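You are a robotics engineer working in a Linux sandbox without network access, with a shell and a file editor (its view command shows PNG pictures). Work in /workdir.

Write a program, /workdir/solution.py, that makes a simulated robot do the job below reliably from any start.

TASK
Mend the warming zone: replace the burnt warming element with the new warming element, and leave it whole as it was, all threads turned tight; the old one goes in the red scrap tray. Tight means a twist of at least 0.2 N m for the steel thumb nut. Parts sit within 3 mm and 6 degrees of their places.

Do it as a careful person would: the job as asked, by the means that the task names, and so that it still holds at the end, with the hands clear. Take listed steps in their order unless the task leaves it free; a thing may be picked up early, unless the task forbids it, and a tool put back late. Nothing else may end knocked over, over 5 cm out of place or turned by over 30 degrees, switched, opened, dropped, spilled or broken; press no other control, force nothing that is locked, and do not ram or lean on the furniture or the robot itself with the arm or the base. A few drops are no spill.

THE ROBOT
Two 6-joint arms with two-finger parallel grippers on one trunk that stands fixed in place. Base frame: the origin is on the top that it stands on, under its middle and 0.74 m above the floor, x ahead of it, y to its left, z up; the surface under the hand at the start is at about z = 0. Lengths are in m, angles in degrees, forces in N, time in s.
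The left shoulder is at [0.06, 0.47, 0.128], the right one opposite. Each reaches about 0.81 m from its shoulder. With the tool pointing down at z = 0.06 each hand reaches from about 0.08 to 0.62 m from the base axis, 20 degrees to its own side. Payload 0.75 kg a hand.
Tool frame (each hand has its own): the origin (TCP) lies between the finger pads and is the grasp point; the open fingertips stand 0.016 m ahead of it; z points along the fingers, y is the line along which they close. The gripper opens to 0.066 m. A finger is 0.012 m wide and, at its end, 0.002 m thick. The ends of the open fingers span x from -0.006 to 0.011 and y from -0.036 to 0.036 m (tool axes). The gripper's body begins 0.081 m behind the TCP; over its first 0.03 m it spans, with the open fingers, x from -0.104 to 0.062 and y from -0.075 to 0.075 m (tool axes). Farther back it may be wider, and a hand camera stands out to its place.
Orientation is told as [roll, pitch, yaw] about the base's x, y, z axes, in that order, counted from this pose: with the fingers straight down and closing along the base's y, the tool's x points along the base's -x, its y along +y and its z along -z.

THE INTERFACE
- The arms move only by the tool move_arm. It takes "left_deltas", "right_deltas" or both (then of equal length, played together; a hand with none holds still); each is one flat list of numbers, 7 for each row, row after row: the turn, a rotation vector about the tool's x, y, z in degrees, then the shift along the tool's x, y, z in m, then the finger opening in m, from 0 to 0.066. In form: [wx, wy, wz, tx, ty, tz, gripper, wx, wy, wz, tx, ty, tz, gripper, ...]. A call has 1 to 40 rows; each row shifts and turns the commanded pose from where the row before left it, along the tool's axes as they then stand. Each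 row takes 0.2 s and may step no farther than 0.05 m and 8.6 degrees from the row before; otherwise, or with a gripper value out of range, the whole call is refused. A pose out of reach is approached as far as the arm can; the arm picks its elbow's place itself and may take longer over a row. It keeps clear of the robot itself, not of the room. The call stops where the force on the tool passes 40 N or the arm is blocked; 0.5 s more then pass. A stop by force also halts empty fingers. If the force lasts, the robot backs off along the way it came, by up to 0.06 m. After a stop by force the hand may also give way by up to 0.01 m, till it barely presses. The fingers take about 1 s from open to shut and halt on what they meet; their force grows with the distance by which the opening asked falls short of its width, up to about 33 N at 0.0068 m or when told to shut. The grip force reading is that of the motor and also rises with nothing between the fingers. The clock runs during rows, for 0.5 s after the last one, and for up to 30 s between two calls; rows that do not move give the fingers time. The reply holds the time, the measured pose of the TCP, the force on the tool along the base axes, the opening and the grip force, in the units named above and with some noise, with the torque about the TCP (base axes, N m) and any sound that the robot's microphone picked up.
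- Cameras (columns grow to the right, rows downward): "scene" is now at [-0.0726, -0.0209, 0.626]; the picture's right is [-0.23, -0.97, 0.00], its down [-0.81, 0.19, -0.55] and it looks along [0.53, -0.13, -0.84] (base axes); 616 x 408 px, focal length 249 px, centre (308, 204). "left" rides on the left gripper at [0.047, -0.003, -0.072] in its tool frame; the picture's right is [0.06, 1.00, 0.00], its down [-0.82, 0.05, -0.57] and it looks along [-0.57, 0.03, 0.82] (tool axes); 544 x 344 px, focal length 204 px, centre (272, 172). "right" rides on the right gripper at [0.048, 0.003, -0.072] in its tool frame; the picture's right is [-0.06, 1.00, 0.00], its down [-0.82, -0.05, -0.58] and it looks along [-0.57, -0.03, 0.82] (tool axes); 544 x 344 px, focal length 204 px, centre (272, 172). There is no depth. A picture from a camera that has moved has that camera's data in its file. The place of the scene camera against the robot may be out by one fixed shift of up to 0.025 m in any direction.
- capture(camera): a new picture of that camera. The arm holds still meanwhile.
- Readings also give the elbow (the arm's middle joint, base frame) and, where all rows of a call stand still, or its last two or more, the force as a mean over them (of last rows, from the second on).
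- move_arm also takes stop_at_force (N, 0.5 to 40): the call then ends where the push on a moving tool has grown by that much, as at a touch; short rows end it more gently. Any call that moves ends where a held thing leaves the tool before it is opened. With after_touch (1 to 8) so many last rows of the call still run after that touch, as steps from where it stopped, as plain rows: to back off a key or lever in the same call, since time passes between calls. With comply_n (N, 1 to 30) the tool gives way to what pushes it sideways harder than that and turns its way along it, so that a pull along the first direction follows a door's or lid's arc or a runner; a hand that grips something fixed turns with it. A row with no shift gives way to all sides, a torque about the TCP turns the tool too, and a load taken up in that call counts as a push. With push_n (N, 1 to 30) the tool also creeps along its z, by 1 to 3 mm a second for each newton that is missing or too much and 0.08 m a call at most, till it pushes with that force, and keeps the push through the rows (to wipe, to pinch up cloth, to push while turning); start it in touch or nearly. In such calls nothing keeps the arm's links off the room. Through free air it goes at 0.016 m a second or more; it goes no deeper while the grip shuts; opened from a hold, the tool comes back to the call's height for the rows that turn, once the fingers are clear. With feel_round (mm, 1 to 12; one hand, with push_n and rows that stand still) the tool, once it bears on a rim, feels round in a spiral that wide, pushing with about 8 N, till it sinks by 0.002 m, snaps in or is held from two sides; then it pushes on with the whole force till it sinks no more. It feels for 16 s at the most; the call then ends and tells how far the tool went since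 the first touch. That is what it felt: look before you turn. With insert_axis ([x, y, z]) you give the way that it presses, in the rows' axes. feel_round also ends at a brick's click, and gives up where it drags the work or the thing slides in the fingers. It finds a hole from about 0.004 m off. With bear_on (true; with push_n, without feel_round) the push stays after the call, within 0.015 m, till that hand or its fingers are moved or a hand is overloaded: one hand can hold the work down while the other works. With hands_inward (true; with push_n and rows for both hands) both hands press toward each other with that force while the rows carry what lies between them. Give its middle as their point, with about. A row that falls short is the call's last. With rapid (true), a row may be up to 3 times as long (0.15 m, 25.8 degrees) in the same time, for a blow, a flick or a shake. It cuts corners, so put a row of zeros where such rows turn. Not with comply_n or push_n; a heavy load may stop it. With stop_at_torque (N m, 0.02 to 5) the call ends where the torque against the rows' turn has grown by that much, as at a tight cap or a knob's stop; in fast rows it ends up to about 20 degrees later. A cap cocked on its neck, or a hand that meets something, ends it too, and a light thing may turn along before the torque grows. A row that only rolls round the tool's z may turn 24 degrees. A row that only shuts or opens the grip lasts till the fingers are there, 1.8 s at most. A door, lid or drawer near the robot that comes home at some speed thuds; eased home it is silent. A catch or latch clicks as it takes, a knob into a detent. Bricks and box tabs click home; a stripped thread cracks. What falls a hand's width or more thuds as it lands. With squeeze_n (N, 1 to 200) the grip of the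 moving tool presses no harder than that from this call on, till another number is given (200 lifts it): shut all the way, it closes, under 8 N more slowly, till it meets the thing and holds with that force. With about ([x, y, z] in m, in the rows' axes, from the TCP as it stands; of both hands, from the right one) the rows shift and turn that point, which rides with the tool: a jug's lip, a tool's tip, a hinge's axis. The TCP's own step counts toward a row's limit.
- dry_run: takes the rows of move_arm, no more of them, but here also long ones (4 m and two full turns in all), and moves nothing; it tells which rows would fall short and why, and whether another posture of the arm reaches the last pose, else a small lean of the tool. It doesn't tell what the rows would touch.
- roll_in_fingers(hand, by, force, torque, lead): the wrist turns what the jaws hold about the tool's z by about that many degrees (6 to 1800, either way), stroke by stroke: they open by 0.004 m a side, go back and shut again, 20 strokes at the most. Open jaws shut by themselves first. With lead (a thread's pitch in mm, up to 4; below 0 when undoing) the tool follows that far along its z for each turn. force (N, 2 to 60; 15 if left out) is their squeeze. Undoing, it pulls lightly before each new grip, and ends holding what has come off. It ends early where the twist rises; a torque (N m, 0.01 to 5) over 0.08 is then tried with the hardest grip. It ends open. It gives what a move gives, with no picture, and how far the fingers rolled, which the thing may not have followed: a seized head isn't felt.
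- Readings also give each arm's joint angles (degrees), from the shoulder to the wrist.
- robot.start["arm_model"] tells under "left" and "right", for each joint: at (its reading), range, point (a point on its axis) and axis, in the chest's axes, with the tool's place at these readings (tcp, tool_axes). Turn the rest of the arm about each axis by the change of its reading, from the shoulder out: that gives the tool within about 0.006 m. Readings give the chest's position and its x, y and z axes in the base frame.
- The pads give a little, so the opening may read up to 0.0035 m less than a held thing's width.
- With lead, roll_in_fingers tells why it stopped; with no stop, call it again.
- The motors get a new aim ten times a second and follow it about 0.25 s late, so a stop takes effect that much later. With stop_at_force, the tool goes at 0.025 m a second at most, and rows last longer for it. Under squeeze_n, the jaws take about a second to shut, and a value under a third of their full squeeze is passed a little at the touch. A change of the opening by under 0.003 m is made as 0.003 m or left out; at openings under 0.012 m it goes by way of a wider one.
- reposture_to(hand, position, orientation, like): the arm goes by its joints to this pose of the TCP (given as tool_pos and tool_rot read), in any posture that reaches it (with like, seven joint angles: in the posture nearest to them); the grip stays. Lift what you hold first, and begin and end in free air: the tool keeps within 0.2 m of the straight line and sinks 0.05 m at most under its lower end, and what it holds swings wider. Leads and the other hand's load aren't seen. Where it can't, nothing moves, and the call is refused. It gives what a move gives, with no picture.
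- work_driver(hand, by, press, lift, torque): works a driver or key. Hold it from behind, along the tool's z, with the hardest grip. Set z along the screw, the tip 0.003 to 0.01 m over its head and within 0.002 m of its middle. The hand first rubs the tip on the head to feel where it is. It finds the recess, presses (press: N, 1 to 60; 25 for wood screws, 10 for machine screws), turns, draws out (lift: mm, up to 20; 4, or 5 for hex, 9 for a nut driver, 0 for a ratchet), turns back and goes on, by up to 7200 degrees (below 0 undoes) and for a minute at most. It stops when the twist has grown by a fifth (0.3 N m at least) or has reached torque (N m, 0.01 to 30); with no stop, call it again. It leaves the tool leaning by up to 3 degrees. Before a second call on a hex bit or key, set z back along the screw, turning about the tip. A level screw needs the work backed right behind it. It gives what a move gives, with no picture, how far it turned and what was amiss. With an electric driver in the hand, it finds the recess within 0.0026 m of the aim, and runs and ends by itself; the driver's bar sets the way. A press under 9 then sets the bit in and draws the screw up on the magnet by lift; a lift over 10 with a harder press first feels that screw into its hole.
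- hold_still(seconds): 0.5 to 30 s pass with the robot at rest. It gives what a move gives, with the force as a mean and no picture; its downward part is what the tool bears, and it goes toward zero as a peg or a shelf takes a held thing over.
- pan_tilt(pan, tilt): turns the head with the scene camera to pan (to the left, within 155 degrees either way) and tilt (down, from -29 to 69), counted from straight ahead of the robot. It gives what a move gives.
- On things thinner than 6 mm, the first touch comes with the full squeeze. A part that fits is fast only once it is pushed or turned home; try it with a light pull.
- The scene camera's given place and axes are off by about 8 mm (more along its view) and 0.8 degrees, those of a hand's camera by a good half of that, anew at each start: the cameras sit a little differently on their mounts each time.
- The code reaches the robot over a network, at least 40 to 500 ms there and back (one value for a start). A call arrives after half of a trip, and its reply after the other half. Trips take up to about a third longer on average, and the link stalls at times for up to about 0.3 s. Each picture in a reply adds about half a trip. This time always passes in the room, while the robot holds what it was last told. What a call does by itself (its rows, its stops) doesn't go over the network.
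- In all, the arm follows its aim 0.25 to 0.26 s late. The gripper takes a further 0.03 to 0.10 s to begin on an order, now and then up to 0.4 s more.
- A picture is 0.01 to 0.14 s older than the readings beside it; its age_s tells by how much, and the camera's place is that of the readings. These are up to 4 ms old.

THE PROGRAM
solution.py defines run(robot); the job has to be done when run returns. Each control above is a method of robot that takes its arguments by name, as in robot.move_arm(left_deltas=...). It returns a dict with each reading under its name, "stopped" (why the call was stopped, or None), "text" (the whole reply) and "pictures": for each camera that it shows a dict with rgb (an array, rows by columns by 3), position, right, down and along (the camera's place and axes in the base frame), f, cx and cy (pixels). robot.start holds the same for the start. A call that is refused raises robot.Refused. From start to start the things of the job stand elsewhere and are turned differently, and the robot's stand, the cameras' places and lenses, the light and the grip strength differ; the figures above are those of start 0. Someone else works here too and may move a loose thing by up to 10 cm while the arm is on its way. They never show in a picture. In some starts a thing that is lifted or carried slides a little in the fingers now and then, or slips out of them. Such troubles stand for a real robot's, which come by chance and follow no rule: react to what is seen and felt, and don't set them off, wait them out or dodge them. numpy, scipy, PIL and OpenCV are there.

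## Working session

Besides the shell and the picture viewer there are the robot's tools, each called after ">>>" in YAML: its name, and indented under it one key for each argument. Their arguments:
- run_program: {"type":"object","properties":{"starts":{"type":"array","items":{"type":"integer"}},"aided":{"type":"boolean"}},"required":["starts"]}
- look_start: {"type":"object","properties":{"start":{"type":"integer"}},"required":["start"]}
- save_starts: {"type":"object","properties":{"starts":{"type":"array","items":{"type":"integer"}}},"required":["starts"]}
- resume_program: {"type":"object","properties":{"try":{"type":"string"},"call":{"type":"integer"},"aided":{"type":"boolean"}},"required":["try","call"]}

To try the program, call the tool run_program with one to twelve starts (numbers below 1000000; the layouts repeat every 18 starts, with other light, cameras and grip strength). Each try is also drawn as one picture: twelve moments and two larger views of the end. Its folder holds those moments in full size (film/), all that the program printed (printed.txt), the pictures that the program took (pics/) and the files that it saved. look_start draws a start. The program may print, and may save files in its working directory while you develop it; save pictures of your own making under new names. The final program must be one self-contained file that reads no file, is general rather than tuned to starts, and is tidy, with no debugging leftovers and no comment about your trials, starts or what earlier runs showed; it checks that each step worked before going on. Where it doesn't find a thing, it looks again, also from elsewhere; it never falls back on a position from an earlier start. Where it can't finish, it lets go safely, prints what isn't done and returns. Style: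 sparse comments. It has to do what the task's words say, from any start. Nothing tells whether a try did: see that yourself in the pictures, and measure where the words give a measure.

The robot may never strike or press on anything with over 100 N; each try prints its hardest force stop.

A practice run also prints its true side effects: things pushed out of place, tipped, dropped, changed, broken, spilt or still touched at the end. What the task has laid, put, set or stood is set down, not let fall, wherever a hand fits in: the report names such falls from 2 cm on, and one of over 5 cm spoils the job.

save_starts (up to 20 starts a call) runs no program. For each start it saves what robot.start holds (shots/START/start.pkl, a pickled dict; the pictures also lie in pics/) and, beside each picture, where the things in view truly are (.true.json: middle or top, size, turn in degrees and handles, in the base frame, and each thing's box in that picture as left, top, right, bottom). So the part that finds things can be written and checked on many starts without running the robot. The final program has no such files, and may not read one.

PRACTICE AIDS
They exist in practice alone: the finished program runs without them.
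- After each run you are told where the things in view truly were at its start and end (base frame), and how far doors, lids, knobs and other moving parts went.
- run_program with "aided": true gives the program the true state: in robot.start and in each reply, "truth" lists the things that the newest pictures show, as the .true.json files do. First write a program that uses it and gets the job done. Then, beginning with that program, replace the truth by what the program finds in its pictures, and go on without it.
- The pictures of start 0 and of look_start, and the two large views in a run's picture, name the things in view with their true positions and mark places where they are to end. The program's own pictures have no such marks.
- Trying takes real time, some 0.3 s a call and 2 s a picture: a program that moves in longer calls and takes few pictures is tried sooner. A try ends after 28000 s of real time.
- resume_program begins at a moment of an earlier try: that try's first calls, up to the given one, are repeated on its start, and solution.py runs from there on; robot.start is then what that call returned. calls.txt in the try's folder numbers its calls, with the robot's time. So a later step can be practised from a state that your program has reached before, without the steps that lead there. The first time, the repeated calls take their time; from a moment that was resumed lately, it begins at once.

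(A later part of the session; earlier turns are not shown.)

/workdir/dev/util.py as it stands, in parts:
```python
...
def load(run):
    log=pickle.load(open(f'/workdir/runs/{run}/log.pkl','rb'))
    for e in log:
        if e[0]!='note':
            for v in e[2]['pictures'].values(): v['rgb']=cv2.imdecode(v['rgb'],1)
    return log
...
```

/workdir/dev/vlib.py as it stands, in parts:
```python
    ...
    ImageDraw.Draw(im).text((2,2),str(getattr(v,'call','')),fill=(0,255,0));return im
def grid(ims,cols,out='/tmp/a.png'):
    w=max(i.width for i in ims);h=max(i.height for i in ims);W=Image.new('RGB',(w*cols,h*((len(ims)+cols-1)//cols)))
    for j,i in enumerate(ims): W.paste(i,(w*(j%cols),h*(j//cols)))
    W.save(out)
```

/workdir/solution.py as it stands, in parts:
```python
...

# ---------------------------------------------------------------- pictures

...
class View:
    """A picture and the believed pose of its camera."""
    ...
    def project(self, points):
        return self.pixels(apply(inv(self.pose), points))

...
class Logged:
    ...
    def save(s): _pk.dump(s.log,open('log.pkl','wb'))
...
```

>>> run_program:
  starts: [1,2,3,4,5,6]
  aided: true

```text
start 1: the program ran to its end; ended at 140 s after 78 calls; force stops 0; side effects: none; picture: runs/014_start1/film.png
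truly, at the start (base frame, m): new warming element middle [0.2, 0.267, 0.015], turned 158.0 degrees; hold-down clamp middle [0.333, 0.146, 0.049], turned -90.0 degrees; hold-down clamp middle [0.333, -0.016, 0.049], turned 90.0 degrees; heat limiter middle [0.349, 0.065, 0.041], turned -90.0 degrees; steel thumb nut middle [0.333, 0.16, 0.062], turned -90.0 degrees; steel thumb nut middle [0.333, -0.03, 0.062], turned -90.0 degrees; burnt warming element middle [0.325, 0.065, 0.029], turned -90.0 degrees; red scrap tray top [0.313, -0.217, 0.004], turned -111.0 degrees; red scrap tray middle [0.313, -0.217, 0.015], turned -111.0 degrees; warming zone leaflet middle [0.659, 0.1, 0.133], turned -83.0 degrees
truly, at the end (base frame, m): new warming element middle [0.2, 0.267, 0.015], turned 158.0 degrees; hold-down clamp middle [0.346, 0.159, 0.053], turned -1.0 degrees; hold-down clamp middle [0.333, -0.016, 0.049], turned 90.0 degrees; heat limiter middle [0.349, 0.065, 0.041], turned -90.0 degrees; steel thumb nut middle [0.333, 0.16, 0.067], turned 128.0 degrees; steel thumb nut middle [0.333, -0.03, 0.062], turned -90.0 degrees; burnt warming element middle [0.325, 0.065, 0.029], turned -90.0 degrees; red scrap tray top [0.313, -0.217, 0.004], turned -111.0 degrees; red scrap tray middle [0.313, -0.217, 0.015], turned -111.0 degrees; white burner switch middle [0.287, -0.511, 0.026], turned -97.0 degrees; white burner switch middle [0.382, -0.51, 0.026], turned -84.0 degrees; brown burner switch middle [0.287, -0.595, 0.026], turned -86.0 degrees; brown burner switch middle [0.382, -0.595, 0.026], turned -93.0 degrees; red pilot light middle [0.463, -0.563, 0.018], turned 90.0 degrees; lamp holder middle [0.463, -0.585, 0.01], turned -90.0 degrees; orange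 pilot light middle [0.463, -0.607, 0.018], turned 90.0 degrees
0 STEP survey [] t 0.0
   16 seek new element True ['0.69+0.74', '0.78+0.85', '0.85+0.85'] err [-0.2 -1.1  0.7] yaw -1 tilt 0/0
   18 seek scrap tray True ['0.85+0.85', '0.79+0.85', '0.70+0.61'] err [1.5 0.6 0.1] yaw 0 tilt 0/0
18 STEP unclamp ['left'] t None
   63 clamp -1.0 z 0.2 err [0.1 0.7 0.4] yaw -1 tilt 1/0
   68 feel 5.0 -> 5.7 [ 1.5 -1.5 -6.4]
   76 clamp 89.7 z 3.8 err [-0.2  0.7 -0.4] yaw 1 tilt 1/0
76 STEP unclamp ['right'] t 
Trouble: the right hand can't reach [0.28 0.01 0.22].
Trouble: the right hand can't reach [0.28 0.01 0.22].
Trouble: the right hand can't reach [0.28 0.01 0.22].
Trouble: the right hand can't reach [0.28 0.01 0.22].
Trouble: the right hand can't reach [0.28 0.01 0.22].
Trouble: the right hand can't reach [0.28 0.01 0.22].
Trouble: the right hand can't reach [0.28 0.01 0.22].
Trouble: the right hand can't reach [0.28 0.01 0.22].
Trouble: the right hand can't reach [0.28 0.01 0.22].
Not done: freeing the right clamp; finding the new element and the tray; taking out the limiter; scrapping the burnt element; fitting the new element; plugging in the limiter; putting back the left clamp; tightening the left nut; putting back the right clamp; tightening the right nut; the last inspection.

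start 2: the program ran to its end; ended at 501 s after 346 calls; force stops 0; side effects: none; picture: runs/014_start2/film.png
truly, at the start (base frame, m): new warming element middle [0.205, 0.259, 0.015], turned -3.0 degrees; hold-down clamp middle [0.333, 0.047, 0.049], turned -90.0 degrees; hold-down clamp middle [0.333, -0.116, 0.049], turned 90.0 degrees; heat limiter middle [0.349, -0.035, 0.041], turned -90.0 degrees; steel thumb nut middle [0.333, 0.06, 0.062], turned -90.0 degrees; steel thumb nut middle [0.333, -0.13, 0.062], turned -90.0 degrees; burnt warming element middle [0.325, -0.035, 0.029], turned -90.0 degrees; red scrap tray top [0.276, -0.308, 0.004], turned -105.0 degrees; warming zone leaflet middle [0.553, 0.062, 0.133], turned -91.0 degrees; red scrap tray middle [0.276, -0.308, 0.015], turned -105.0 degrees
truly, at the end (base frame, m): new warming element middle [0.205, 0.259, 0.015], turned -3.0 degrees; hold-down clamp middle [0.347, 0.059, 0.053], turned -2.0 degrees; hold-down clamp middle [0.347, -0.129, 0.053], turned -1.0 degrees; heat limiter middle [0.126, -0.102, 0.006], turned -30.0 degrees; steel thumb nut middle [0.333, 0.06, 0.067], turned 125.0 degrees; steel thumb nut middle [0.333, -0.13, 0.067], turned 126.0 degrees; burnt warming element middle [0.281, -0.314, 0.019], turned -61.0 degrees; red scrap tray top [0.276, -0.308, 0.004], turned -105.0 degrees; red scrap tray middle [0.276, -0.308, 0.015], turned -105.0 degrees; white burner switch middle [0.288, -0.61, 0.026], turned -97.0 degrees; white burner switch middle [0.383, -0.609, 0.026], turned -84.0 degrees; brown burner switch middle [0.288, -0.695, 0.026], turned -86.0 degrees; warming zone leaflet middle [0.553, 0.062, 0.133], turned -91.0 degrees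; brown burner switch middle [0.383, -0.695, 0.026], turned -93.0 degrees
1.7 -2.7 -1.3] yaw 0 tilt 0/0
Trouble: the scrap tray is out of sight.
   301 route n 3 z 0.044 to [ 0.29 -0.31  0.  ] 31
   303 hold [ 0.1  0.  -0.6 -1.1 -0.4 -1. ] err [-1.  -0.2  2.3] yaw 0 tilt 1/1
   305 hold [ 0.1 -0.  -0.6 -1.1 -0.5 -1. ] err [-0.4 -0.3  2.1] yaw 0 tilt 0/0
   307 seek scrap tray False ['0.80+0.32', '0.82+0.81', '0.37+0.30'] err [ 1.7 -2.7 -1.3] yaw 0 tilt 0/0
   308 hold [ 0.1 -0.  -0.6 -1.2 -0.5 -1. ] err [-0.4 -0.3  2.1] yaw 0 tilt 0/0
   308 seek scrap tray False ['0.37+0.30', '0.80+0.32', '0.74+0.14'] err [ 1.7 -2.7 -1.3] yaw 0 tilt 0/0
Trouble: the scrap tray is out of sight.
   308 route n 3 z 0.042 to [ 0.29 -0.31  0.  ] 31
   310 hold [ 0.1 -0.  -0.7 -1.2 -0.5 -1. ] err [-0.4 -0.4  1.4] yaw 1 tilt 0/1
   312 hold [ 0.1 -0.  -0.5 -1.2 -0.4 -1. ] err [-0.9  0.5  2.1] yaw 1 tilt 0/0
   314 seek scrap tray False ['0.79+0.32', '0.82+0.81', '0.37+0.30'] err [ 1.7 -2.7 -1.3] yaw 0 tilt 0/0
   315 hold [ 0.1 -0.  -0.6 -1.2 -0.5 -1. ] err [-1.   0.5  2.2] yaw 1 tilt 0/0
   315 seek scrap tray False ['0.37+0.30', '0.80+0.32', '0.76+0.13'] err [ 1.7 -2.7 -1.3] yaw 0 tilt 0/0
Trouble: the scrap tray is out of sight.
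   315 route n 3 z 0.042 to [ 0.29 -0.31  0.  ] 31
   317 hold [ 0.1 -0.  -0.6 -1.2 -0.5 -1. ] err [-0.6 -0.5  1.8] yaw 1 tilt 1/1
   319 hold [ 0.1 -0.  -0.6 -1.2 -0.4 -1. ] err [-0.2 -0.2  1.4] yaw 1 tilt 0/0
   321 seek scrap tray False ['0.80+0.32', '0.82+0.81', '0.37+0.30'] err [ 1.7 -2.7 -1.3] yaw 0 tilt 0/0
   322 hold [ 0.1 -0.  -0.6 -1.2 -0.4 -1. ] err [-1.2 -0.2  1.4] yaw 1 tilt 0/0
   322 seek scrap tray False ['0.37+0.30', '0.80+0.32', '0.76+0.12'] err [ 1.7 -2.7 -1.3] yaw 0 tilt 0/0
Trouble: the scrap tray is out of sight.
   322 route n 3 z 0.042 to [ 0.29 -0.31  0.  ] 31
   325 hold [ 0.1 -0.  -0.6 -1.2 -0.4 -1. ] err [-0.3 -0.4  2.3] yaw 1 tilt 1/0
   327 hold [ 0.1 -0.  -0.5 -1.2 -0.4 -1. ] err [-0.8 -0.8  1.5] yaw 0 tilt 1/1
   329 seek scrap tray False ['0.79+0.32', '0.82+0.81', '0.38+0.32'] err [ 1.7 -2.7 -1.3] yaw 0 tilt 0/0
   330 hold [ 0.1 -0.  -0.6 -1.2 -0.4 -1. ] err [0.2 0.2 2.5] yaw 0 tilt 1/1
   330 seek scrap tray False ['0.38+0.32', '0.80+0.32', '0.82+0.08'] err [ 1.7 -2.7 -1.3] yaw 0 tilt 0/0
Trouble: the scrap tray is out of sight.
   341 feel -75.4 -> -38.7 [-4.8 -3.2 35.6]
Not done: scrapping the burnt element; fitting the new element; plugging in the limiter; putting back the left clamp; tightening the left nut; putting back the right clamp; tightening the right nut; the last inspection.

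start 3: the program ran to its end; ended at 161 s after 88 calls; force stops 0; side effects: none; picture: runs/014_start3/film.png
truly, at the start (base frame, m): new warming element middle [0.218, 0.306, 0.015], turned 19.0 degrees; hold-down clamp middle [0.333, 0.147, 0.049], turned -90.0 degrees; hold-down clamp middle [0.333, -0.016, 0.049], turned 90.0 degrees; heat limiter middle [0.349, 0.065, 0.041], turned -90.0 degrees; steel thumb nut middle [0.333, 0.16, 0.062], turned -90.0 degrees; steel thumb nut middle [0.333, -0.03, 0.062], turned -90.0 degrees; burnt warming element middle [0.325, 0.065, 0.029], turned -90.0 degrees; red scrap tray top [0.339, -0.246, 0.004], turned -59.0 degrees; red scrap tray middle [0.339, -0.246, 0.015], turned -59.0 degrees; warming zone leaflet middle [0.64, 0.004, 0.133], turned -100.0 degrees
truly, at the end (base frame, m): new warming element middle [0.218, 0.306, 0.015], turned 19.0 degrees; hold-down clamp middle [0.346, 0.161, 0.053], turned -2.0 degrees; hold-down clamp middle [0.333, -0.016, 0.049], turned 90.0 degrees; heat limiter middle [0.349, 0.065, 0.041], turned -90.0 degrees; steel thumb nut middle [0.333, 0.16, 0.067], turned 130.0 degrees; steel thumb nut middle [0.333, -0.03, 0.062], turned -90.0 degrees; burnt warming element middle [0.325, 0.065, 0.029], turned -90.0 degrees; red scrap tray top [0.339, -0.246, 0.004], turned -59.0 degrees; red scrap tray middle [0.339, -0.246, 0.015], turned -59.0 degrees; white burner switch middle [0.288, -0.51, 0.026], turned -97.0 degrees; white burner switch middle [0.383, -0.509, 0.026], turned -84.0 degrees; brown burner switch middle [0.288, -0.595, 0.026], turned -86.0 degrees; brown burner switch middle [0.383, -0.595, 0.026], turned -93.0 degrees; red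 pilot light middle [0.463, -0.563, 0.018], turned 90.0 degrees; lamp holder middle [0.463, -0.585, 0.01], turned -90.0 degrees; orange pilot light middle [0.463, -0.607, 0.018], turned 90.0 degrees
0 STEP survey [] t 0.0
   16 seek new element True ['0.78+0.72', '0.75+0.84', '0.77+0.90'] err [-2.1 -1.9  3.9] yaw 0 tilt 0/0
   18 seek scrap tray True ['0.77+0.90', '0.74+0.84', '0.48+0.57'] err [-1.2  3.3 -0.7] yaw 1 tilt 0/0
18 STEP unclamp ['left'] t None
   70 clamp -0.1 z 0.2 err [ 0.  -0.2  0.4] yaw -0 tilt 1/0
   75 feel 5.0 -> 4.5 [-1.1  0.4 -3.5]
   83 clamp 89.8 z 3.5 err [ 0.5 -0.9 -0.6] yaw 2 tilt 0/0
83 STEP unclamp ['right'] t 
Trouble: the right hand can't reach [0.27 0.05 0.17].
Trouble: the right hand can't reach [0.28 0.01 0.22].
Trouble: the right hand can't reach [0.28 0.01 0.22].
Trouble: the right hand can't reach [0.28 0.01 0.22].
Trouble: the right hand can't reach [0.28 0.01 0.22].
Trouble: the right hand can't reach [0.28 0.01 0.22].
Trouble: the right hand can't reach [0.28 0.01 0.22].
Trouble: the right hand can't reach [0.28 0.01 0.22].
Trouble: the right hand can't reach [0.28 0.01 0.22].
Not done: freeing the right clamp; finding the new element and the tray; taking out the limiter; scrapping the burnt element; fitting the new element; plugging in the limiter; putting back the left clamp; tightening the left nut; putting back the right clamp; tightening the right nut; the last inspection.

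start 4: the program ran to its end; ended at 114 s after 91 calls; force stops 0; side effects: none; picture: runs/014_start4/film.png
truly, at the start (base frame, m): new warming element middle [0.232, 0.228, 0.015], turned 148.0 degrees; hold-down clamp middle [0.333, 0.046, 0.049], turned -90.0 degrees; hold-down clamp middle [0.333, -0.116, 0.049], turned 90.0 degrees; heat limiter middle [0.349, -0.035, 0.041], turned -90.0 degrees; steel thumb nut middle [0.333, 0.06, 0.062], turned -90.0 degrees; steel thumb nut middle [0.333, -0.13, 0.062], turned -90.0 degrees; burnt warming element middle [0.325, -0.035, 0.029], turned -90.0 degrees; red scrap tray top [0.291, -0.332, 0.004], turned -125.0 degrees; warming zone leaflet middle [0.576, -0.036, 0.133], turned -90.0 degrees; red scrap tray middle [0.291, -0.332, 0.015], turned -125.0 degrees
truly, at the end (base frame, m): new warming element middle [0.232, 0.228, 0.015], turned 148.0 degrees; hold-down clamp middle [0.333, 0.046, 0.049], turned -90.0 degrees; hold-down clamp middle [0.333, -0.116, 0.049], turned 90.0 degrees; heat limiter middle [0.349, -0.035, 0.041], turned -90.0 degrees; steel thumb nut middle [0.333, 0.06, 0.062], turned -90.0 degrees; steel thumb nut middle [0.333, -0.13, 0.062], turned -90.0 degrees; burnt warming element middle [0.325, -0.035, 0.029], turned -90.0 degrees; red scrap tray top [0.291, -0.332, 0.004], turned -125.0 degrees; red scrap tray middle [0.291, -0.332, 0.015], turned -125.0 degrees; white burner switch middle [0.287, -0.611, 0.026], turned -97.0 degrees; white burner switch middle [0.382, -0.61, 0.026], turned -84.0 degrees; brown burner switch middle [0.287, -0.695, 0.026], turned -86.0 degrees; brown burner switch middle [0.382, -0.695, 0.026], turned -93.0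 degrees
measured one
Trouble: the left hand was stopped: stopped in row 10 (left hand): the arm was blocked (upper arm on something outside); the commanded pose is now the measured one.
   25 left STOP stopped in row 10 (left hand): the arm was blocked; the commanded pose is now the measured one
Trouble: the left hand was stopped: stopped in row 10 (left hand): the arm was blocked; the commanded pose is now the measured one.
   36 left STOP stopped in row 10 (left hand): the arm was blocked (upper arm on something outside); the commanded pose is now the measured one
Trouble: the left hand was stopped: stopped in row 10 (left hand): the arm was blocked (upper arm on something outside); the commanded pose is now the measured one.
   47 left STOP stopped in row 10 (left hand): the arm was blocked (upper arm on something outside); the commanded pose is now the measured one
Trouble: the left hand was stopped: stopped in row 10 (left hand): the arm was blocked (upper arm on something outside); the commanded pose is now the measured one.
   58 left STOP stopped in row 10 (left hand): the arm was blocked; the commanded pose is now the measured one
Trouble: the left hand was stopped: stopped in row 10 (left hand): the arm was blocked; the commanded pose is now the measured one.
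   69 left STOP stopped in row 10 (left hand): the arm was blocked; the commanded pose is now the measured one
Trouble: the left hand was stopped: stopped in row 10 (left hand): the arm was blocked; the commanded pose is now the measured one.
   80 left STOP stopped in row 10 (left hand): the arm was blocked (upper arm on something outside); the commanded pose is now the measured one
Trouble: the left hand was stopped: stopped in row 10 (left hand): the arm was blocked (upper arm on something outside); the commanded pose is now the measured one.
   91 left STOP stopped in row 10 (left hand): the arm was blocked (upper arm on something outside); the commanded pose is now the measured one
Trouble: the left hand was stopped: stopped in row 10 (left hand): the arm was blocked (upper arm on something outside); the commanded pose is now the measured one.
Not done: finding the warming zone; freeing the left clamp; freeing the right clamp; finding the new element and the tray; taking out the limiter; scrapping the burnt element; fitting the new element; plugging in the limiter; putting back the left clamp; tightening the left nut; putting back the right clamp; tightening the right nut; the last inspection.

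start 5: the program ran to its end; ended at 15 s after 11 calls; force stops 0; side effects: none; picture: runs/014_start5/film.png
truly, at the start (base frame, m): new warming element middle [0.274, 0.292, 0.015], turned 4.0 degrees; hold-down clamp middle [0.283, 0.046, 0.049], turned -90.0 degrees; hold-down clamp middle [0.283, -0.116, 0.049], turned 90.0 degrees; heat limiter middle [0.299, -0.035, 0.041], turned -90.0 degrees; steel thumb nut middle [0.283, 0.06, 0.062], turned -90.0 degrees; steel thumb nut middle [0.283, -0.13, 0.062], turned -90.0 degrees; burnt warming element middle [0.275, -0.035, 0.029], turned -90.0 degrees; red scrap tray top [0.225, -0.297, 0.004], turned -83.0 degrees; white burner switch middle [0.332, -0.61, 0.026], turned -84.0 degrees; red pilot light middle [0.413, -0.663, 0.018], turned 90.0 degrees; white burner switch middle [0.237, -0.611, 0.026], turned -97.0 degrees; lamp holder middle [0.413, -0.685, 0.01], turned -90.0 degrees; orange pilot light middle [0.413, -0.707, 0.018], turned 90.0 degrees; brown burner switch middle [0.332, -0.695, 0.026], turned -93.0 degrees; red scrap tray middle [0.225, -0.297, 0.015], turned -83.0 degrees; brown burner switch middle [0.237, -0.695, 0.026], turned -86.0 degrees
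truly, at the end (base frame, m): new warming element middle [0.274, 0.292, 0.015], turned 4.0 degrees; hold-down clamp middle [0.283, 0.046, 0.049], turned -90.0 degrees; hold-down clamp middle [0.283, -0.116, 0.049], turned 90.0 degrees; heat limiter middle [0.299, -0.035, 0.041], turned -90.0 degrees; steel thumb nut middle [0.283, 0.06, 0.062], turned -90.0 degrees; steel thumb nut middle [0.283, -0.13, 0.062], turned -90.0 degrees; burnt warming element middle [0.275, -0.035, 0.029], turned -90.0 degrees; red scrap tray top [0.225, -0.297, 0.004], turned -83.0 degrees; red scrap tray middle [0.225, -0.297, 0.015], turned -83.0 degrees; white burner switch middle [0.237, -0.611, 0.026], turned -97.0 degrees; warming zone leaflet middle [0.501, -0.135, 0.133], turned -91.0 degrees; white burner switch middle [0.332, -0.61, 0.026], turned -84.0 degrees; brown burner switch middle [0.237, -0.695, 0.026], turned -86.0 degrees; red pilot light middle [0.413, -0.663, 0.018], turned 90.0 degrees; brown burner switch middle [0.332, -0.695, 0.026], turned -93.0 degrees
Trouble: the left hand was stopped: stopped in row 2 (left hand): the arm was blocked (upper arm on something outside); the commanded pose is now the measured one.
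   4 left STOP stopped in row 3 (left hand): the arm was blocked (upper arm on something outside); the commanded pose is now the measured one
Trouble: the left hand was stopped: stopped in row 3 (left hand): the arm was blocked (upper arm on something outside); the commanded pose is now the measured one.
   5 left STOP stopped in row 3 (left hand): the arm was blocked (upper arm on something outside); the commanded pose is now the measured one
Trouble: the left hand was stopped: stopped in row 3 (left hand): the arm was blocked (upper arm on something outside); the commanded pose is now the measured one.
   6 left STOP stopped in row 3 (left hand): the arm was blocked (upper arm on something outside); the commanded pose is now the measured one
Trouble: the left hand was stopped: stopped in row 3 (left hand): the arm was blocked (upper arm on something outside); the commanded pose is now the measured one.
   7 left STOP stopped in row 3 (left hand): the arm was blocked (upper arm on something outside); the commanded pose is now the measured one
Trouble: the left hand was stopped: stopped in row 3 (left hand): the arm was blocked (upper arm on something outside); the commanded pose is now the measured one.
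   8 left STOP stopped in row 3 (left hand): the arm was blocked (upper arm on something outside); the commanded pose is now the measured one
Trouble: the left hand was stopped: stopped in row 3 (left hand): the arm was blocked (upper arm on something outside); the commanded pose is now the measured one.
   9 left STOP stopped in row 3 (left hand): the arm was blocked (upper arm on something outside); the commanded pose is now the measured one
Trouble: the left hand was stopped: stopped in row 3 (left hand): the arm was blocked (upper arm on something outside); the commanded pose is now the measured one.
   10 left STOP stopped in row 3 (left hand): the arm was blocked (upper arm on something outside); the commanded pose is now the measured one
Not done: finding the warming zone; freeing the left clamp; freeing the right clamp; finding the new element and the tray; taking out the limiter; scrapping the burnt element; fitting the new element; plugging in the limiter; putting back the left clamp; tightening the left nut; putting back the right clamp; tightening the right nut; the last inspection.

start 6: the program ran to its end; ended at 212 s after 146 calls; force stops 0; side effects: none; picture: runs/014_start6/film.png
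truly, at the start (base frame, m): new warming element middle [0.37, 0.212, 0.015], turned -114.0 degrees; hold-down clamp middle [0.333, 0.046, 0.049], turned -90.0 degrees; hold-down clamp middle [0.333, -0.116, 0.049], turned 90.0 degrees; heat limiter middle [0.349, -0.035, 0.041], turned -90.0 degrees; steel thumb nut middle [0.333, 0.06, 0.062], turned -90.0 degrees; steel thumb nut middle [0.333, -0.13, 0.062], turned -90.0 degrees; burnt warming element middle [0.325, -0.035, 0.029], turned -90.0 degrees; red scrap tray top [0.304, -0.379, 0.004], turned -82.0 degrees; red scrap tray middle [0.304, -0.379, 0.015], turned -82.0 degrees; warming zone leaflet middle [0.601, -0.159, 0.133], turned -98.0 degrees
truly, at the end (base frame, m): new warming element middle [0.37, 0.212, 0.015], turned -114.0 degrees; hold-down clamp middle [0.333, 0.046, 0.049], turned -90.0 degrees; hold-down clamp middle [0.333, -0.116, 0.049], turned 90.0 degrees; heat limiter middle [0.349, -0.035, 0.041], turned -90.0 degrees; steel thumb nut middle [0.333, 0.06, 0.062], turned -91.0 degrees; steel thumb nut middle [0.333, -0.13, 0.062], turned -90.0 degrees; burnt warming element middle [0.325, -0.035, 0.029], turned -90.0 degrees; red scrap tray top [0.304, -0.379, 0.004], turned -82.0 degrees; red scrap tray middle [0.304, -0.379, 0.015], turned -82.0 degrees; white burner switch middle [0.287, -0.611, 0.026], turned -97.0 degrees; white burner switch middle [0.382, -0.61, 0.026], turned -84.0 degrees; brown burner switch middle [0.287, -0.695, 0.026], turned -86.0 degrees; warming zone leaflet middle [0.601, -0.159, 0.133], turned -98.0 degrees; brown burner switch middle [0.382, -0.695, 0.026], turned -93.0 degrees
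ng outside); the commanded pose is now the measured one.
   14 left STOP stopped in row 10 (left hand): the arm was blocked (upper arm on something outside); the commanded pose is now the measured one
Trouble: the left hand was stopped: stopped in row 10 (left hand): the arm was blocked (upper arm on something outside); the commanded pose is now the measured one.
   25 left STOP stopped in row 10 (left hand): the arm was blocked (upper arm on something outside); the commanded pose is now the measured one
Trouble: the left hand was stopped: stopped in row 10 (left hand): the arm was blocked (upper arm on something outside); the commanded pose is now the measured one.
   36 left STOP stopped in row 10 (left hand): the arm was blocked (upper arm on something outside); the commanded pose is now the measured one
Trouble: the left hand was stopped: stopped in row 10 (left hand): the arm was blocked (upper arm on something outside); the commanded pose is now the measured one.
   47 left STOP stopped in row 10 (left hand): the arm was blocked; the commanded pose is now the measured one
Trouble: the left hand was stopped: stopped in row 10 (left hand): the arm was blocked; the commanded pose is now the measured one.
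   58 left STOP stopped in row 10 (left hand): the arm was blocked; the commanded pose is now the measured one
Trouble: the left hand was stopped: stopped in row 10 (left hand): the arm was blocked; the commanded pose is now the measured one.
   71 seek new element True ['0.79+0.86', '0.80+0.86', '0.81+0.89'] err [-1.9 -0.2  1.7] yaw 0 tilt 0/0
   73 seek scrap tray True ['0.81+0.89', '0.79+0.86', '0.55+0.54'] err [ 2.5 -2.2 -2. ] yaw -0 tilt 1/0
73 STEP unclamp ['left'] t None
Trouble: something is in the way of the left hand.
Trouble: something is in the way of the left hand.
Trouble: something is in the way of the left hand.
Trouble: something is in the way of the left hand.
Trouble: something is in the way of the left hand.
Trouble: something is in the way of the left hand.
Trouble: something is in the way of the left hand.
Trouble: something is in the way of the left hand.
Trouble: the fingers don't get round the left nut.
Not done: freeing the left clamp; freeing the right clamp; finding the new element and the tray; taking out the limiter; scrapping the burnt element; fitting the new element; plugging in the limiter; putting back the left clamp; tightening the left nut; putting back the right clamp; tightening the right nut; the last inspection.
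```

View /workdir/runs/014_start5/film.png

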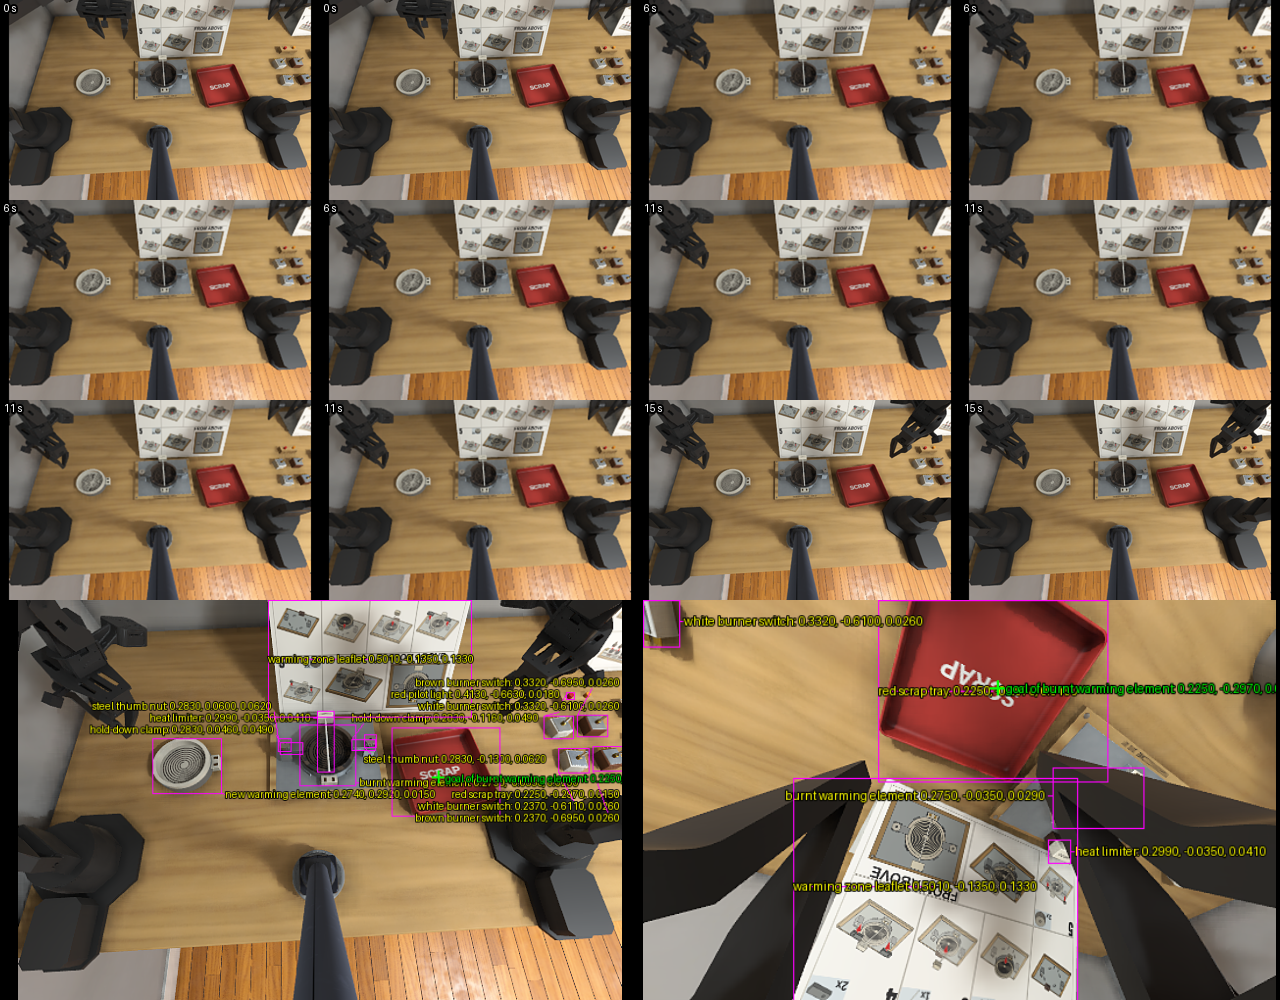

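View /workdir/runs/014_start6/film.png

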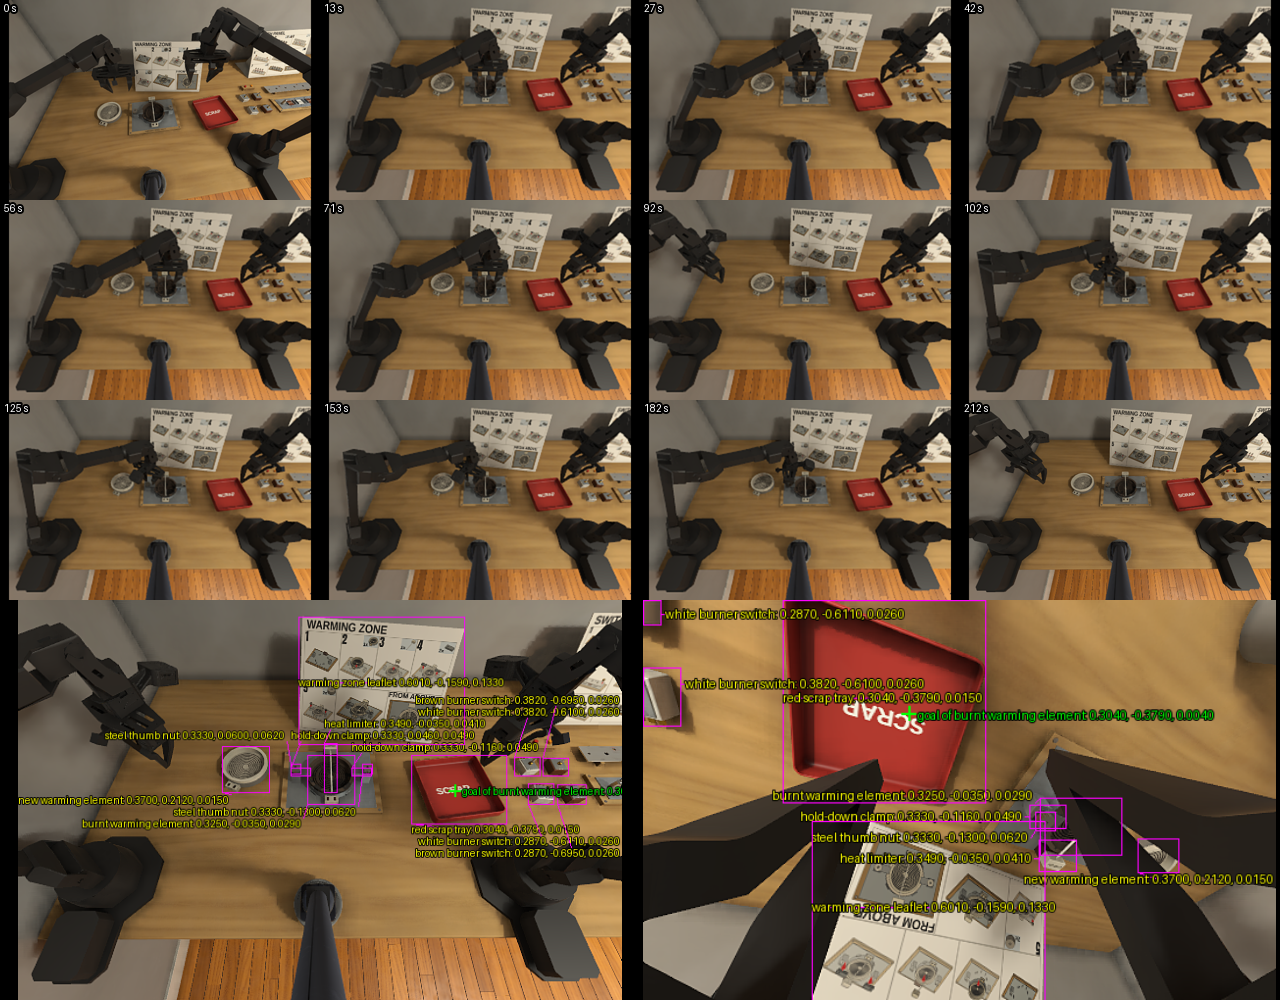

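```bash
cd /workdir && cat > dev/dump.py <<'E'
import pickle,sys,numpy as np
np.set_printoptions(suppress=True,precision=1,linewidth=200)
log=[e for e in pickle.load(open(f'/workdir/runs/{sys.argv[1]}/log.pkl','rb')) if e[0]!='note']
for e in log[int(sys.argv[2]):int(sys.argv[3])+1]:
    r=e[2]
    if e[0] in('move_arm','start'):
        for s in ['left','right']:
          if s+'_deltas' in e[1] or e[0]=='start':
            print(r.get('call'),s[0],len(e[1].get(s+'_deltas',[]))//7,np.array(r[s+'_tool_pos'])*1e3,r[s+'_tool_rot'],'F',r[s+'_force'],'Mz',r[s+'_moment'][2],'w',r[s+'_gripper_width'],*(['q',r[s+'_joint angles'],r[s+'_elbow']] if len(sys.argv)>4 else []),(r['stopped'] or '')[:70],[l for l in r['text'].split('\n') if 'heard' in l] or '')
    else: print(r.get('call'),e[0],e[1])
E
python3 dev/dump.py 014_start5 0 5 q; python3 dev/dump.py 014_start4 0 15 q; python3 dev/dump.py 014_start6 74 82 q; python3 -c "
import pickle;s=pickle.load(open('shots/5/start.pkl','rb'));print(s['arm_model']['left'])"
```

```text
None l 0 [326.4 137.4 237.1] [0.6, 0.5, 0.0] F [0.2, 0.0, 1.0] Mz -0.04 w 0.066 q [51.3, 14.1, 0.0, 69.7, 0.0, 97.0, 51.2] [0.1421, 0.3679, 0.405]  
None r 0 [ 395.8 -470.5  231.4] [0.0, 0.5, 0.0] F [0.0, -0.6, 0.1] Mz 0.03 w 0.066 q [-0.1, -4.1, 0.0, 94.2, 0.0, 90.5, -0.2] [0.098, -0.47, 0.4319]  
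1 l 7 [262.3 288.8 237.3] [0.3, 0.4, -23.4] F [-0.8, 1.4, -2.7] Mz -0.01 w 0.066 q [41.9, -16.2, 0.0, 105.4, -0.1, 91.3, 18.4] [0.0399, 0.488, 0.4329] stopped in row 7 (left hand): the arm was blocked (upper arm on someth 
2 l 3 [254.4 330.4 206. ] [1.8, 8.2, -30.6] F [0.4, 0.4, -1.9] Mz 0.02 w 0.066 q [36.4, -16.9, 0.0, 112.4, -0.9, 92.9, 5.7] [0.0361, 0.4881, 0.4319] stopped in row 3 (left hand): the arm was blocked; the commanded pose  
3 l 3 [256.2 328.6 208.5] [1.8, 7.5, -29.4] F [2.0, 1.5, -0.8] Mz 0.0 w 0.066 q [36.5, -16.9, 0.0, 111.8, -0.9, 92.7, 6.9] [0.0361, 0.4881, 0.4319] stopped in row 2 (left hand): the arm was blocked (upper arm on someth 
4 l 3 [252.  332.3 203.4] [1.3, 8.9, -30.8] F [3.0, -1.7, -1.4] Mz 0.03 w 0.066 q [36.1, -17.0, 0.0, 113.0, -0.5, 93.0, 5.1] [0.035, 0.4881, 0.4322] stopped in row 3 (left hand): the arm was blocked (upper arm on someth 
5 l 3 [251.7 332.7 203.4] [1.4, 9.0, -30.1] F [1.4, -1.2, -0.4] Mz -0.02 w 0.066 q [36.1, -16.9, 0.0, 113.0, -0.5, 93.1, 5.8] [0.035, 0.4881, 0.4322] stopped in row 3 (left hand): the arm was blocked (upper arm on someth 
None l 0 [345.2  81.1 236.7] [0.6, 0.4, -0.1] F [0.0, 0.1, -0.8] Mz 0.03 w 0.066 q [53.8, 28.0, 0.0, 48.2, 0.0, 104.5, 53.6] [0.174, 0.3141, 0.3652]  
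None r 0 [ 290.  -203.3  307.3] [-0.5, 0.4, 0.1] F [0.9, -0.3, -0.2] Mz -0.01 w 0.066 q [49.2, 1.1, 0.0, 73.4, 0.0, 106.1, 49.1] [0.1029, -0.421, 0.4271]  
1 l 8 [248.2 326.9 239.8] [-0.4, -0.2, -27.4] F [0.5, 4.3, -1.5] Mz 0.02 w 0.066 q [36.9, -23.3, 0.0, 110.9, 0.4, 92.2, 9.4] [0.0092, 0.5091, 0.427] stopped in row 8 (left hand): the arm was blocked; the commanded pose  
2 capture {'camera': 'left'}
3 r 6 [ 239.3 -340.3  243.3] [0.4, -1.1, 30.2] F [4.1, 3.1, 3.5] Mz 0.04 w 0.066 q [35.6, -26.8, 0.0, 112.9, 0.3, 92.8, 5.4] [-0.007, -0.5181, 0.423]  
4 capture {'camera': 'right'}
5 pan_tilt {'pan': 0, 'tilt': 60}
6 capture {'camera': 'scene'}
7 l 12 [290.6   5.4 214.3] [0.5, 0.5, -45.6] F [-5.4, 10.8, -4.2] Mz 0.02 w 0.066 q [63.7, 38.9, 0.0, 33.6, -0.3, 108.1, 17.9] [0.164, 0.2601, 0.3239]  
8 capture {'camera': 'left'}
9 capture {'camera': 'left'}
10 l 8 [276.6 -27.8 167.9] [0.9, -0.2, 0.4] F [-2.6, 4.8, -0.8] Mz -0.01 w 0.066 q [66.7, 44.7, 0.0, 32.2, -0.5, 103.9, 66.9] [0.1599, 0.2369, 0.3]  
11 capture {'camera': 'left'}
12 l 13 [336.1  32.7 144.9] [-0.1, 1.5, -89.5] F [5.2, -9.8, 1.3] Mz 0.02 w 0.066 q [58.0, 35.3, 0.0, 53.5, -0.7, 92.6, -31.5] [0.1782, 0.2819, 0.338]  
13 capture {'camera': 'left'}
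14 l 10 [243.4 316.3 230.9] [0.7, 0.3, -33.0] F [0.1, 3.9, -2.3] Mz -0.02 w 0.066 q [40.4, -22.4, 0.0, 111.9, -0.6, 91.0, 7.3] [0.0149, 0.508, 0.428] stopped in row 10 (left hand): the arm was blocked (upper arm on somet 
15 capture {'camera': 'left'}
74 l 12 [331.8  55.9  90.5] [-5.2, 2.5, -91.8] F [-4.1, 7.4, -1.4] Mz 0.01 w 0.04 q [55.6, 34.2, 0.0, 66.1, 2.7, 84.9, -36.5] [0.1829, 0.2899, 0.343]  
75 capture {'camera': 'left'}
76 l 6 [332.1  55.1  90. ] [0.4, -5.9, 147.6] F [-3.8, 7.0, -1.6] Mz -0.01 w 0.04 q [55.7, 34.5, 0.0, 65.7, 2.7, 85.1, -157.1] [0.1829, 0.2889, 0.3419]  
77 l 2 [332.2  55.9  87.3] [1.2, -4.3, 146.3] F [2.3, -6.8, 12.0] Mz 0.05 w 0.0396 q [55.6, 33.1, 0.0, 68.4, 2.7, 82.0, -158.6] [0.1812, 0.294, 0.3469]  
78 l 2 [333.8  50.8  87.6] [1.0, -5.0, 146.3] F [-6.9, 15.6, 16.4] Mz 0.21 w 0.041 q [55.7, 34.8, 0.0, 65.5, 2.8, 83.9, -158.3] [0.184, 0.2879, 0.3401]  
79 l 4 [334.7  41.7 101.7] [1.2, -6.1, 145.4] F [-4.0, 6.4, -1.9] Mz 0.01 w 0.04 q [56.0, 37.1, 0.0, 58.8, 3.3, 89.2, -158.8] [0.1877, 0.2807, 0.3309]  
80 l 3 [334.8  32.1 118.4] [1.4, -6.9, 144.5] F [-5.6, 9.3, -2.5] Mz 0.03 w 0.04 q [56.4, 39.7, 0.0, 51.1, 3.8, 95.1, -158.9] [0.1911, 0.2721, 0.3211]  
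81 l 19 [334.3  55.7  89.7] [-5.0, 2.7, -91.7] F [4.7, -8.3, -0.4] Mz -0.02 w 0.04 q [55.5, 34.6, 0.0, 65.6, 2.4, 85.0, -36.5] [0.1838, 0.2891, 0.3409]  
82 capture {'camera': 'left'}
{'at': [51.29, 14.07, 0.01, 69.74, 0.04, 97.0, 51.24], 'range': [[-175.0, 175.0], [-104.0, 70.0], [0.0, 0.0], [2.0, 178.0], [-175.0, 175.0], [-105.0, 126.0], [-175.0, 175.0]], 'point': [[0.06, 0.47, -0.048], [0.06, 0.47, 0.0], [0.06, 0.47, 0.0], [0.1417, 0.368, 0.2766], [0.2661, 0.2128, 0.2981], [0.3283, 0.1353, 0.3089], [0.3273, 0.1364, 0.2042]], 'axis': [[0.0, 0.0, -1.0], [0.7803, 0.6253, 0.0], [0.0, 0.0, 0.0], [0.7803, 0.6253, 0.0], [-0.6217, 0.7758, -0.1078], [0.7804, 0.6253, -0.0008], [0.0094, -0.0105, 0.9999]], 'slides': [False, False, False, False, False, False, False], 'tcp': [0.3264, 0.1374, 0.1092], 'tool_axes': [[-1.0, 0.0002, 0.0086], [0.0003, 0.9999, 0.0105], [-0.0086, 0.0105, -0.9999]]}
```

```bash
cd /workdir && cat > /tmp/w.py <<'E'
import pickle,json,glob,numpy as np,cv2,sys
sys.path.insert(0,'/workdir')
from solution import *
from PIL import Image
ims=[]
for k in range(18):
    s=pickle.load(open(f'shots/{k}/start.pkl','rb'))
    v=View(s['pictures']['scene'])
    t=json.load(open(glob.glob(f'shots/{k}/pics/*scene.true.json')[0]));t=t if isinstance(t,list) else t['things']
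    g=lambda n:[x for x in t if n in x['name'] and 'centre' in x]
    f=lambda n:(g(n)[0]['centre'][:2],g(n)[0]['yaw']) if g(n) else None
    print(k,'burnt',f('burnt'),'new',f('new w'),'tray',f('tray'),'leaf',f('zone leaf'),[round(s[a+'_joint angles'][1]) for a in('left','right')],s['arm_model']['left']['point'][0])
    X,Y=np.meshgrid(np.arange(.75,-.1,-.004),np.arange(.85,-.85,-.004),indexing='ij')
    uv=v.project(np.stack([X,Y,0*X],-1)).astype(np.float32)
    im=cv2.remap(s['pictures']['scene']['rgb'],uv[...,0],uv[...,1],1)
    for y in(.5,.6,.7): im[::4,int((.85-y)/.004)]=(0,255,0)
    cv2.putText(im,str(k),(200,15),0,.5,(0,255,255));ims.append(im)
Image.fromarray(np.vstack([np.hstack(ims[i:i+3]) for i in range(0,18,3)])).save('/tmp/a.png')
E
python3 /tmp/w.py
```

```text
0 burnt ([0.275, 0.015], -90.0) new ([0.198, 0.26], -35.0) tray ([0.304, -0.334], -107.0) leaf ([0.524, 0.049], -89.0) [12, 13] [0.06, 0.47, -0.048]
1 burnt ([0.325, 0.065], -90.0) new ([0.2, 0.267], 158.0) tray ([0.313, -0.217], -111.0) leaf ([0.659, 0.1], -83.0) [5, 26] [0.06, 0.47, -0.048]
2 burnt ([0.325, -0.035], -90.0) new ([0.205, 0.259], -3.0) tray ([0.276, -0.308], -105.0) leaf ([0.553, 0.062], -91.0) [16, 10] [0.06, 0.47, -0.048]
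3 burnt ([0.325, 0.065], -90.0) new ([0.218, 0.306], 19.0) tray ([0.339, -0.246], -59.0) leaf ([0.64, 0.004], -100.0) [-1, 21] [0.06, 0.47, -0.048]
4 burnt ([0.325, -0.035], -90.0) new ([0.232, 0.228], 148.0) tray ([0.291, -0.332], -125.0) leaf ([0.576, -0.036], -90.0) [28, 1] [0.06, 0.47, -0.048]
5 burnt ([0.275, -0.035], -90.0) new ([0.274, 0.292], 4.0) tray ([0.225, -0.297], -83.0) leaf None [14, -4] [0.06, 0.47, -0.048]
6 burnt ([0.325, -0.035], -90.0) new ([0.37, 0.212], -114.0) tray ([0.304, -0.379], -82.0) leaf ([0.601, -0.159], -98.0) [21, -1] [0.06, 0.47, -0.048]
7 burnt ([0.325, -0.035], -90.0) new ([0.228, 0.27], 85.0) tray ([0.359, -0.364], -127.0) leaf ([0.623, 0.053], -84.0) [28, 0] [0.06, 0.47, -0.048]
8 burnt ([0.275, 0.015], -90.0) new ([0.21, 0.275], 121.0) tray ([0.285, -0.285], -86.0) leaf ([0.584, -0.05], -84.0) [12, 10] [0.06, 0.47, -0.048]
9 burnt ([0.275, 0.015], -90.0) new ([0.254, 0.294], 147.0) tray ([0.213, -0.257], -99.0) leaf ([0.547, 0.005], -95.0) [15, 26] [0.06, 0.47, -0.048]
10 burnt ([0.275, 0.015], -90.0) new ([0.214, 0.239], -103.0) tray ([0.261, -0.259], -85.0) leaf ([0.589, -0.023], -94.0) [10, 9] [0.06, 0.47, -0.048]
11 burnt ([0.325, 0.065], -90.0) new ([0.303, 0.349], -151.0) tray ([0.262, -0.268], -90.0) leaf ([0.583, 0.093], -101.0) [-1, 30] [0.06, 0.47, -0.048]
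12 burnt ([0.275, 0.015], -90.0) new ([0.189, 0.311], -150.0) tray ([0.252, -0.333], -66.0) leaf ([0.519, 0.134], -86.0) [12, 17] [0.06, 0.47, -0.048]
13 burnt ([0.275, 0.015], -90.0) new ([0.15, 0.268], 21.0) tray ([0.353, -0.31], -82.0) leaf ([0.595, 0.045], -80.0) [10, 16] [0.06, 0.47, -0.048]
14 burnt ([0.325, 0.065], -90.0) new ([0.343, 0.346], -18.0) tray ([0.197, -0.243], -117.0) leaf ([0.585, -0.039], -81.0) [5, 24] [0.06, 0.47, -0.048]
15 burnt ([0.275, 0.015], -90.0) new ([0.353, 0.307], -99.0) tray ([0.219, -0.268], -108.0) leaf ([0.532, -0.078], -87.0) [9, 18] [0.06, 0.47, -0.048]
16 burnt ([0.325, 0.065], -90.0) new ([0.198, 0.276], 109.0) tray ([0.272, -0.233], -91.0) leaf ([0.602, 0.101], -74.0) [3, 39] [0.06, 0.47, -0.048]
17 burnt ([0.325, 0.065], -90.0) new ([0.23, 0.306], -171.0) tray ([0.353, -0.267], -88.0) leaf ([0.581, 0.101], -92.0) [8, 26] [0.06, 0.47, -0.048]
```

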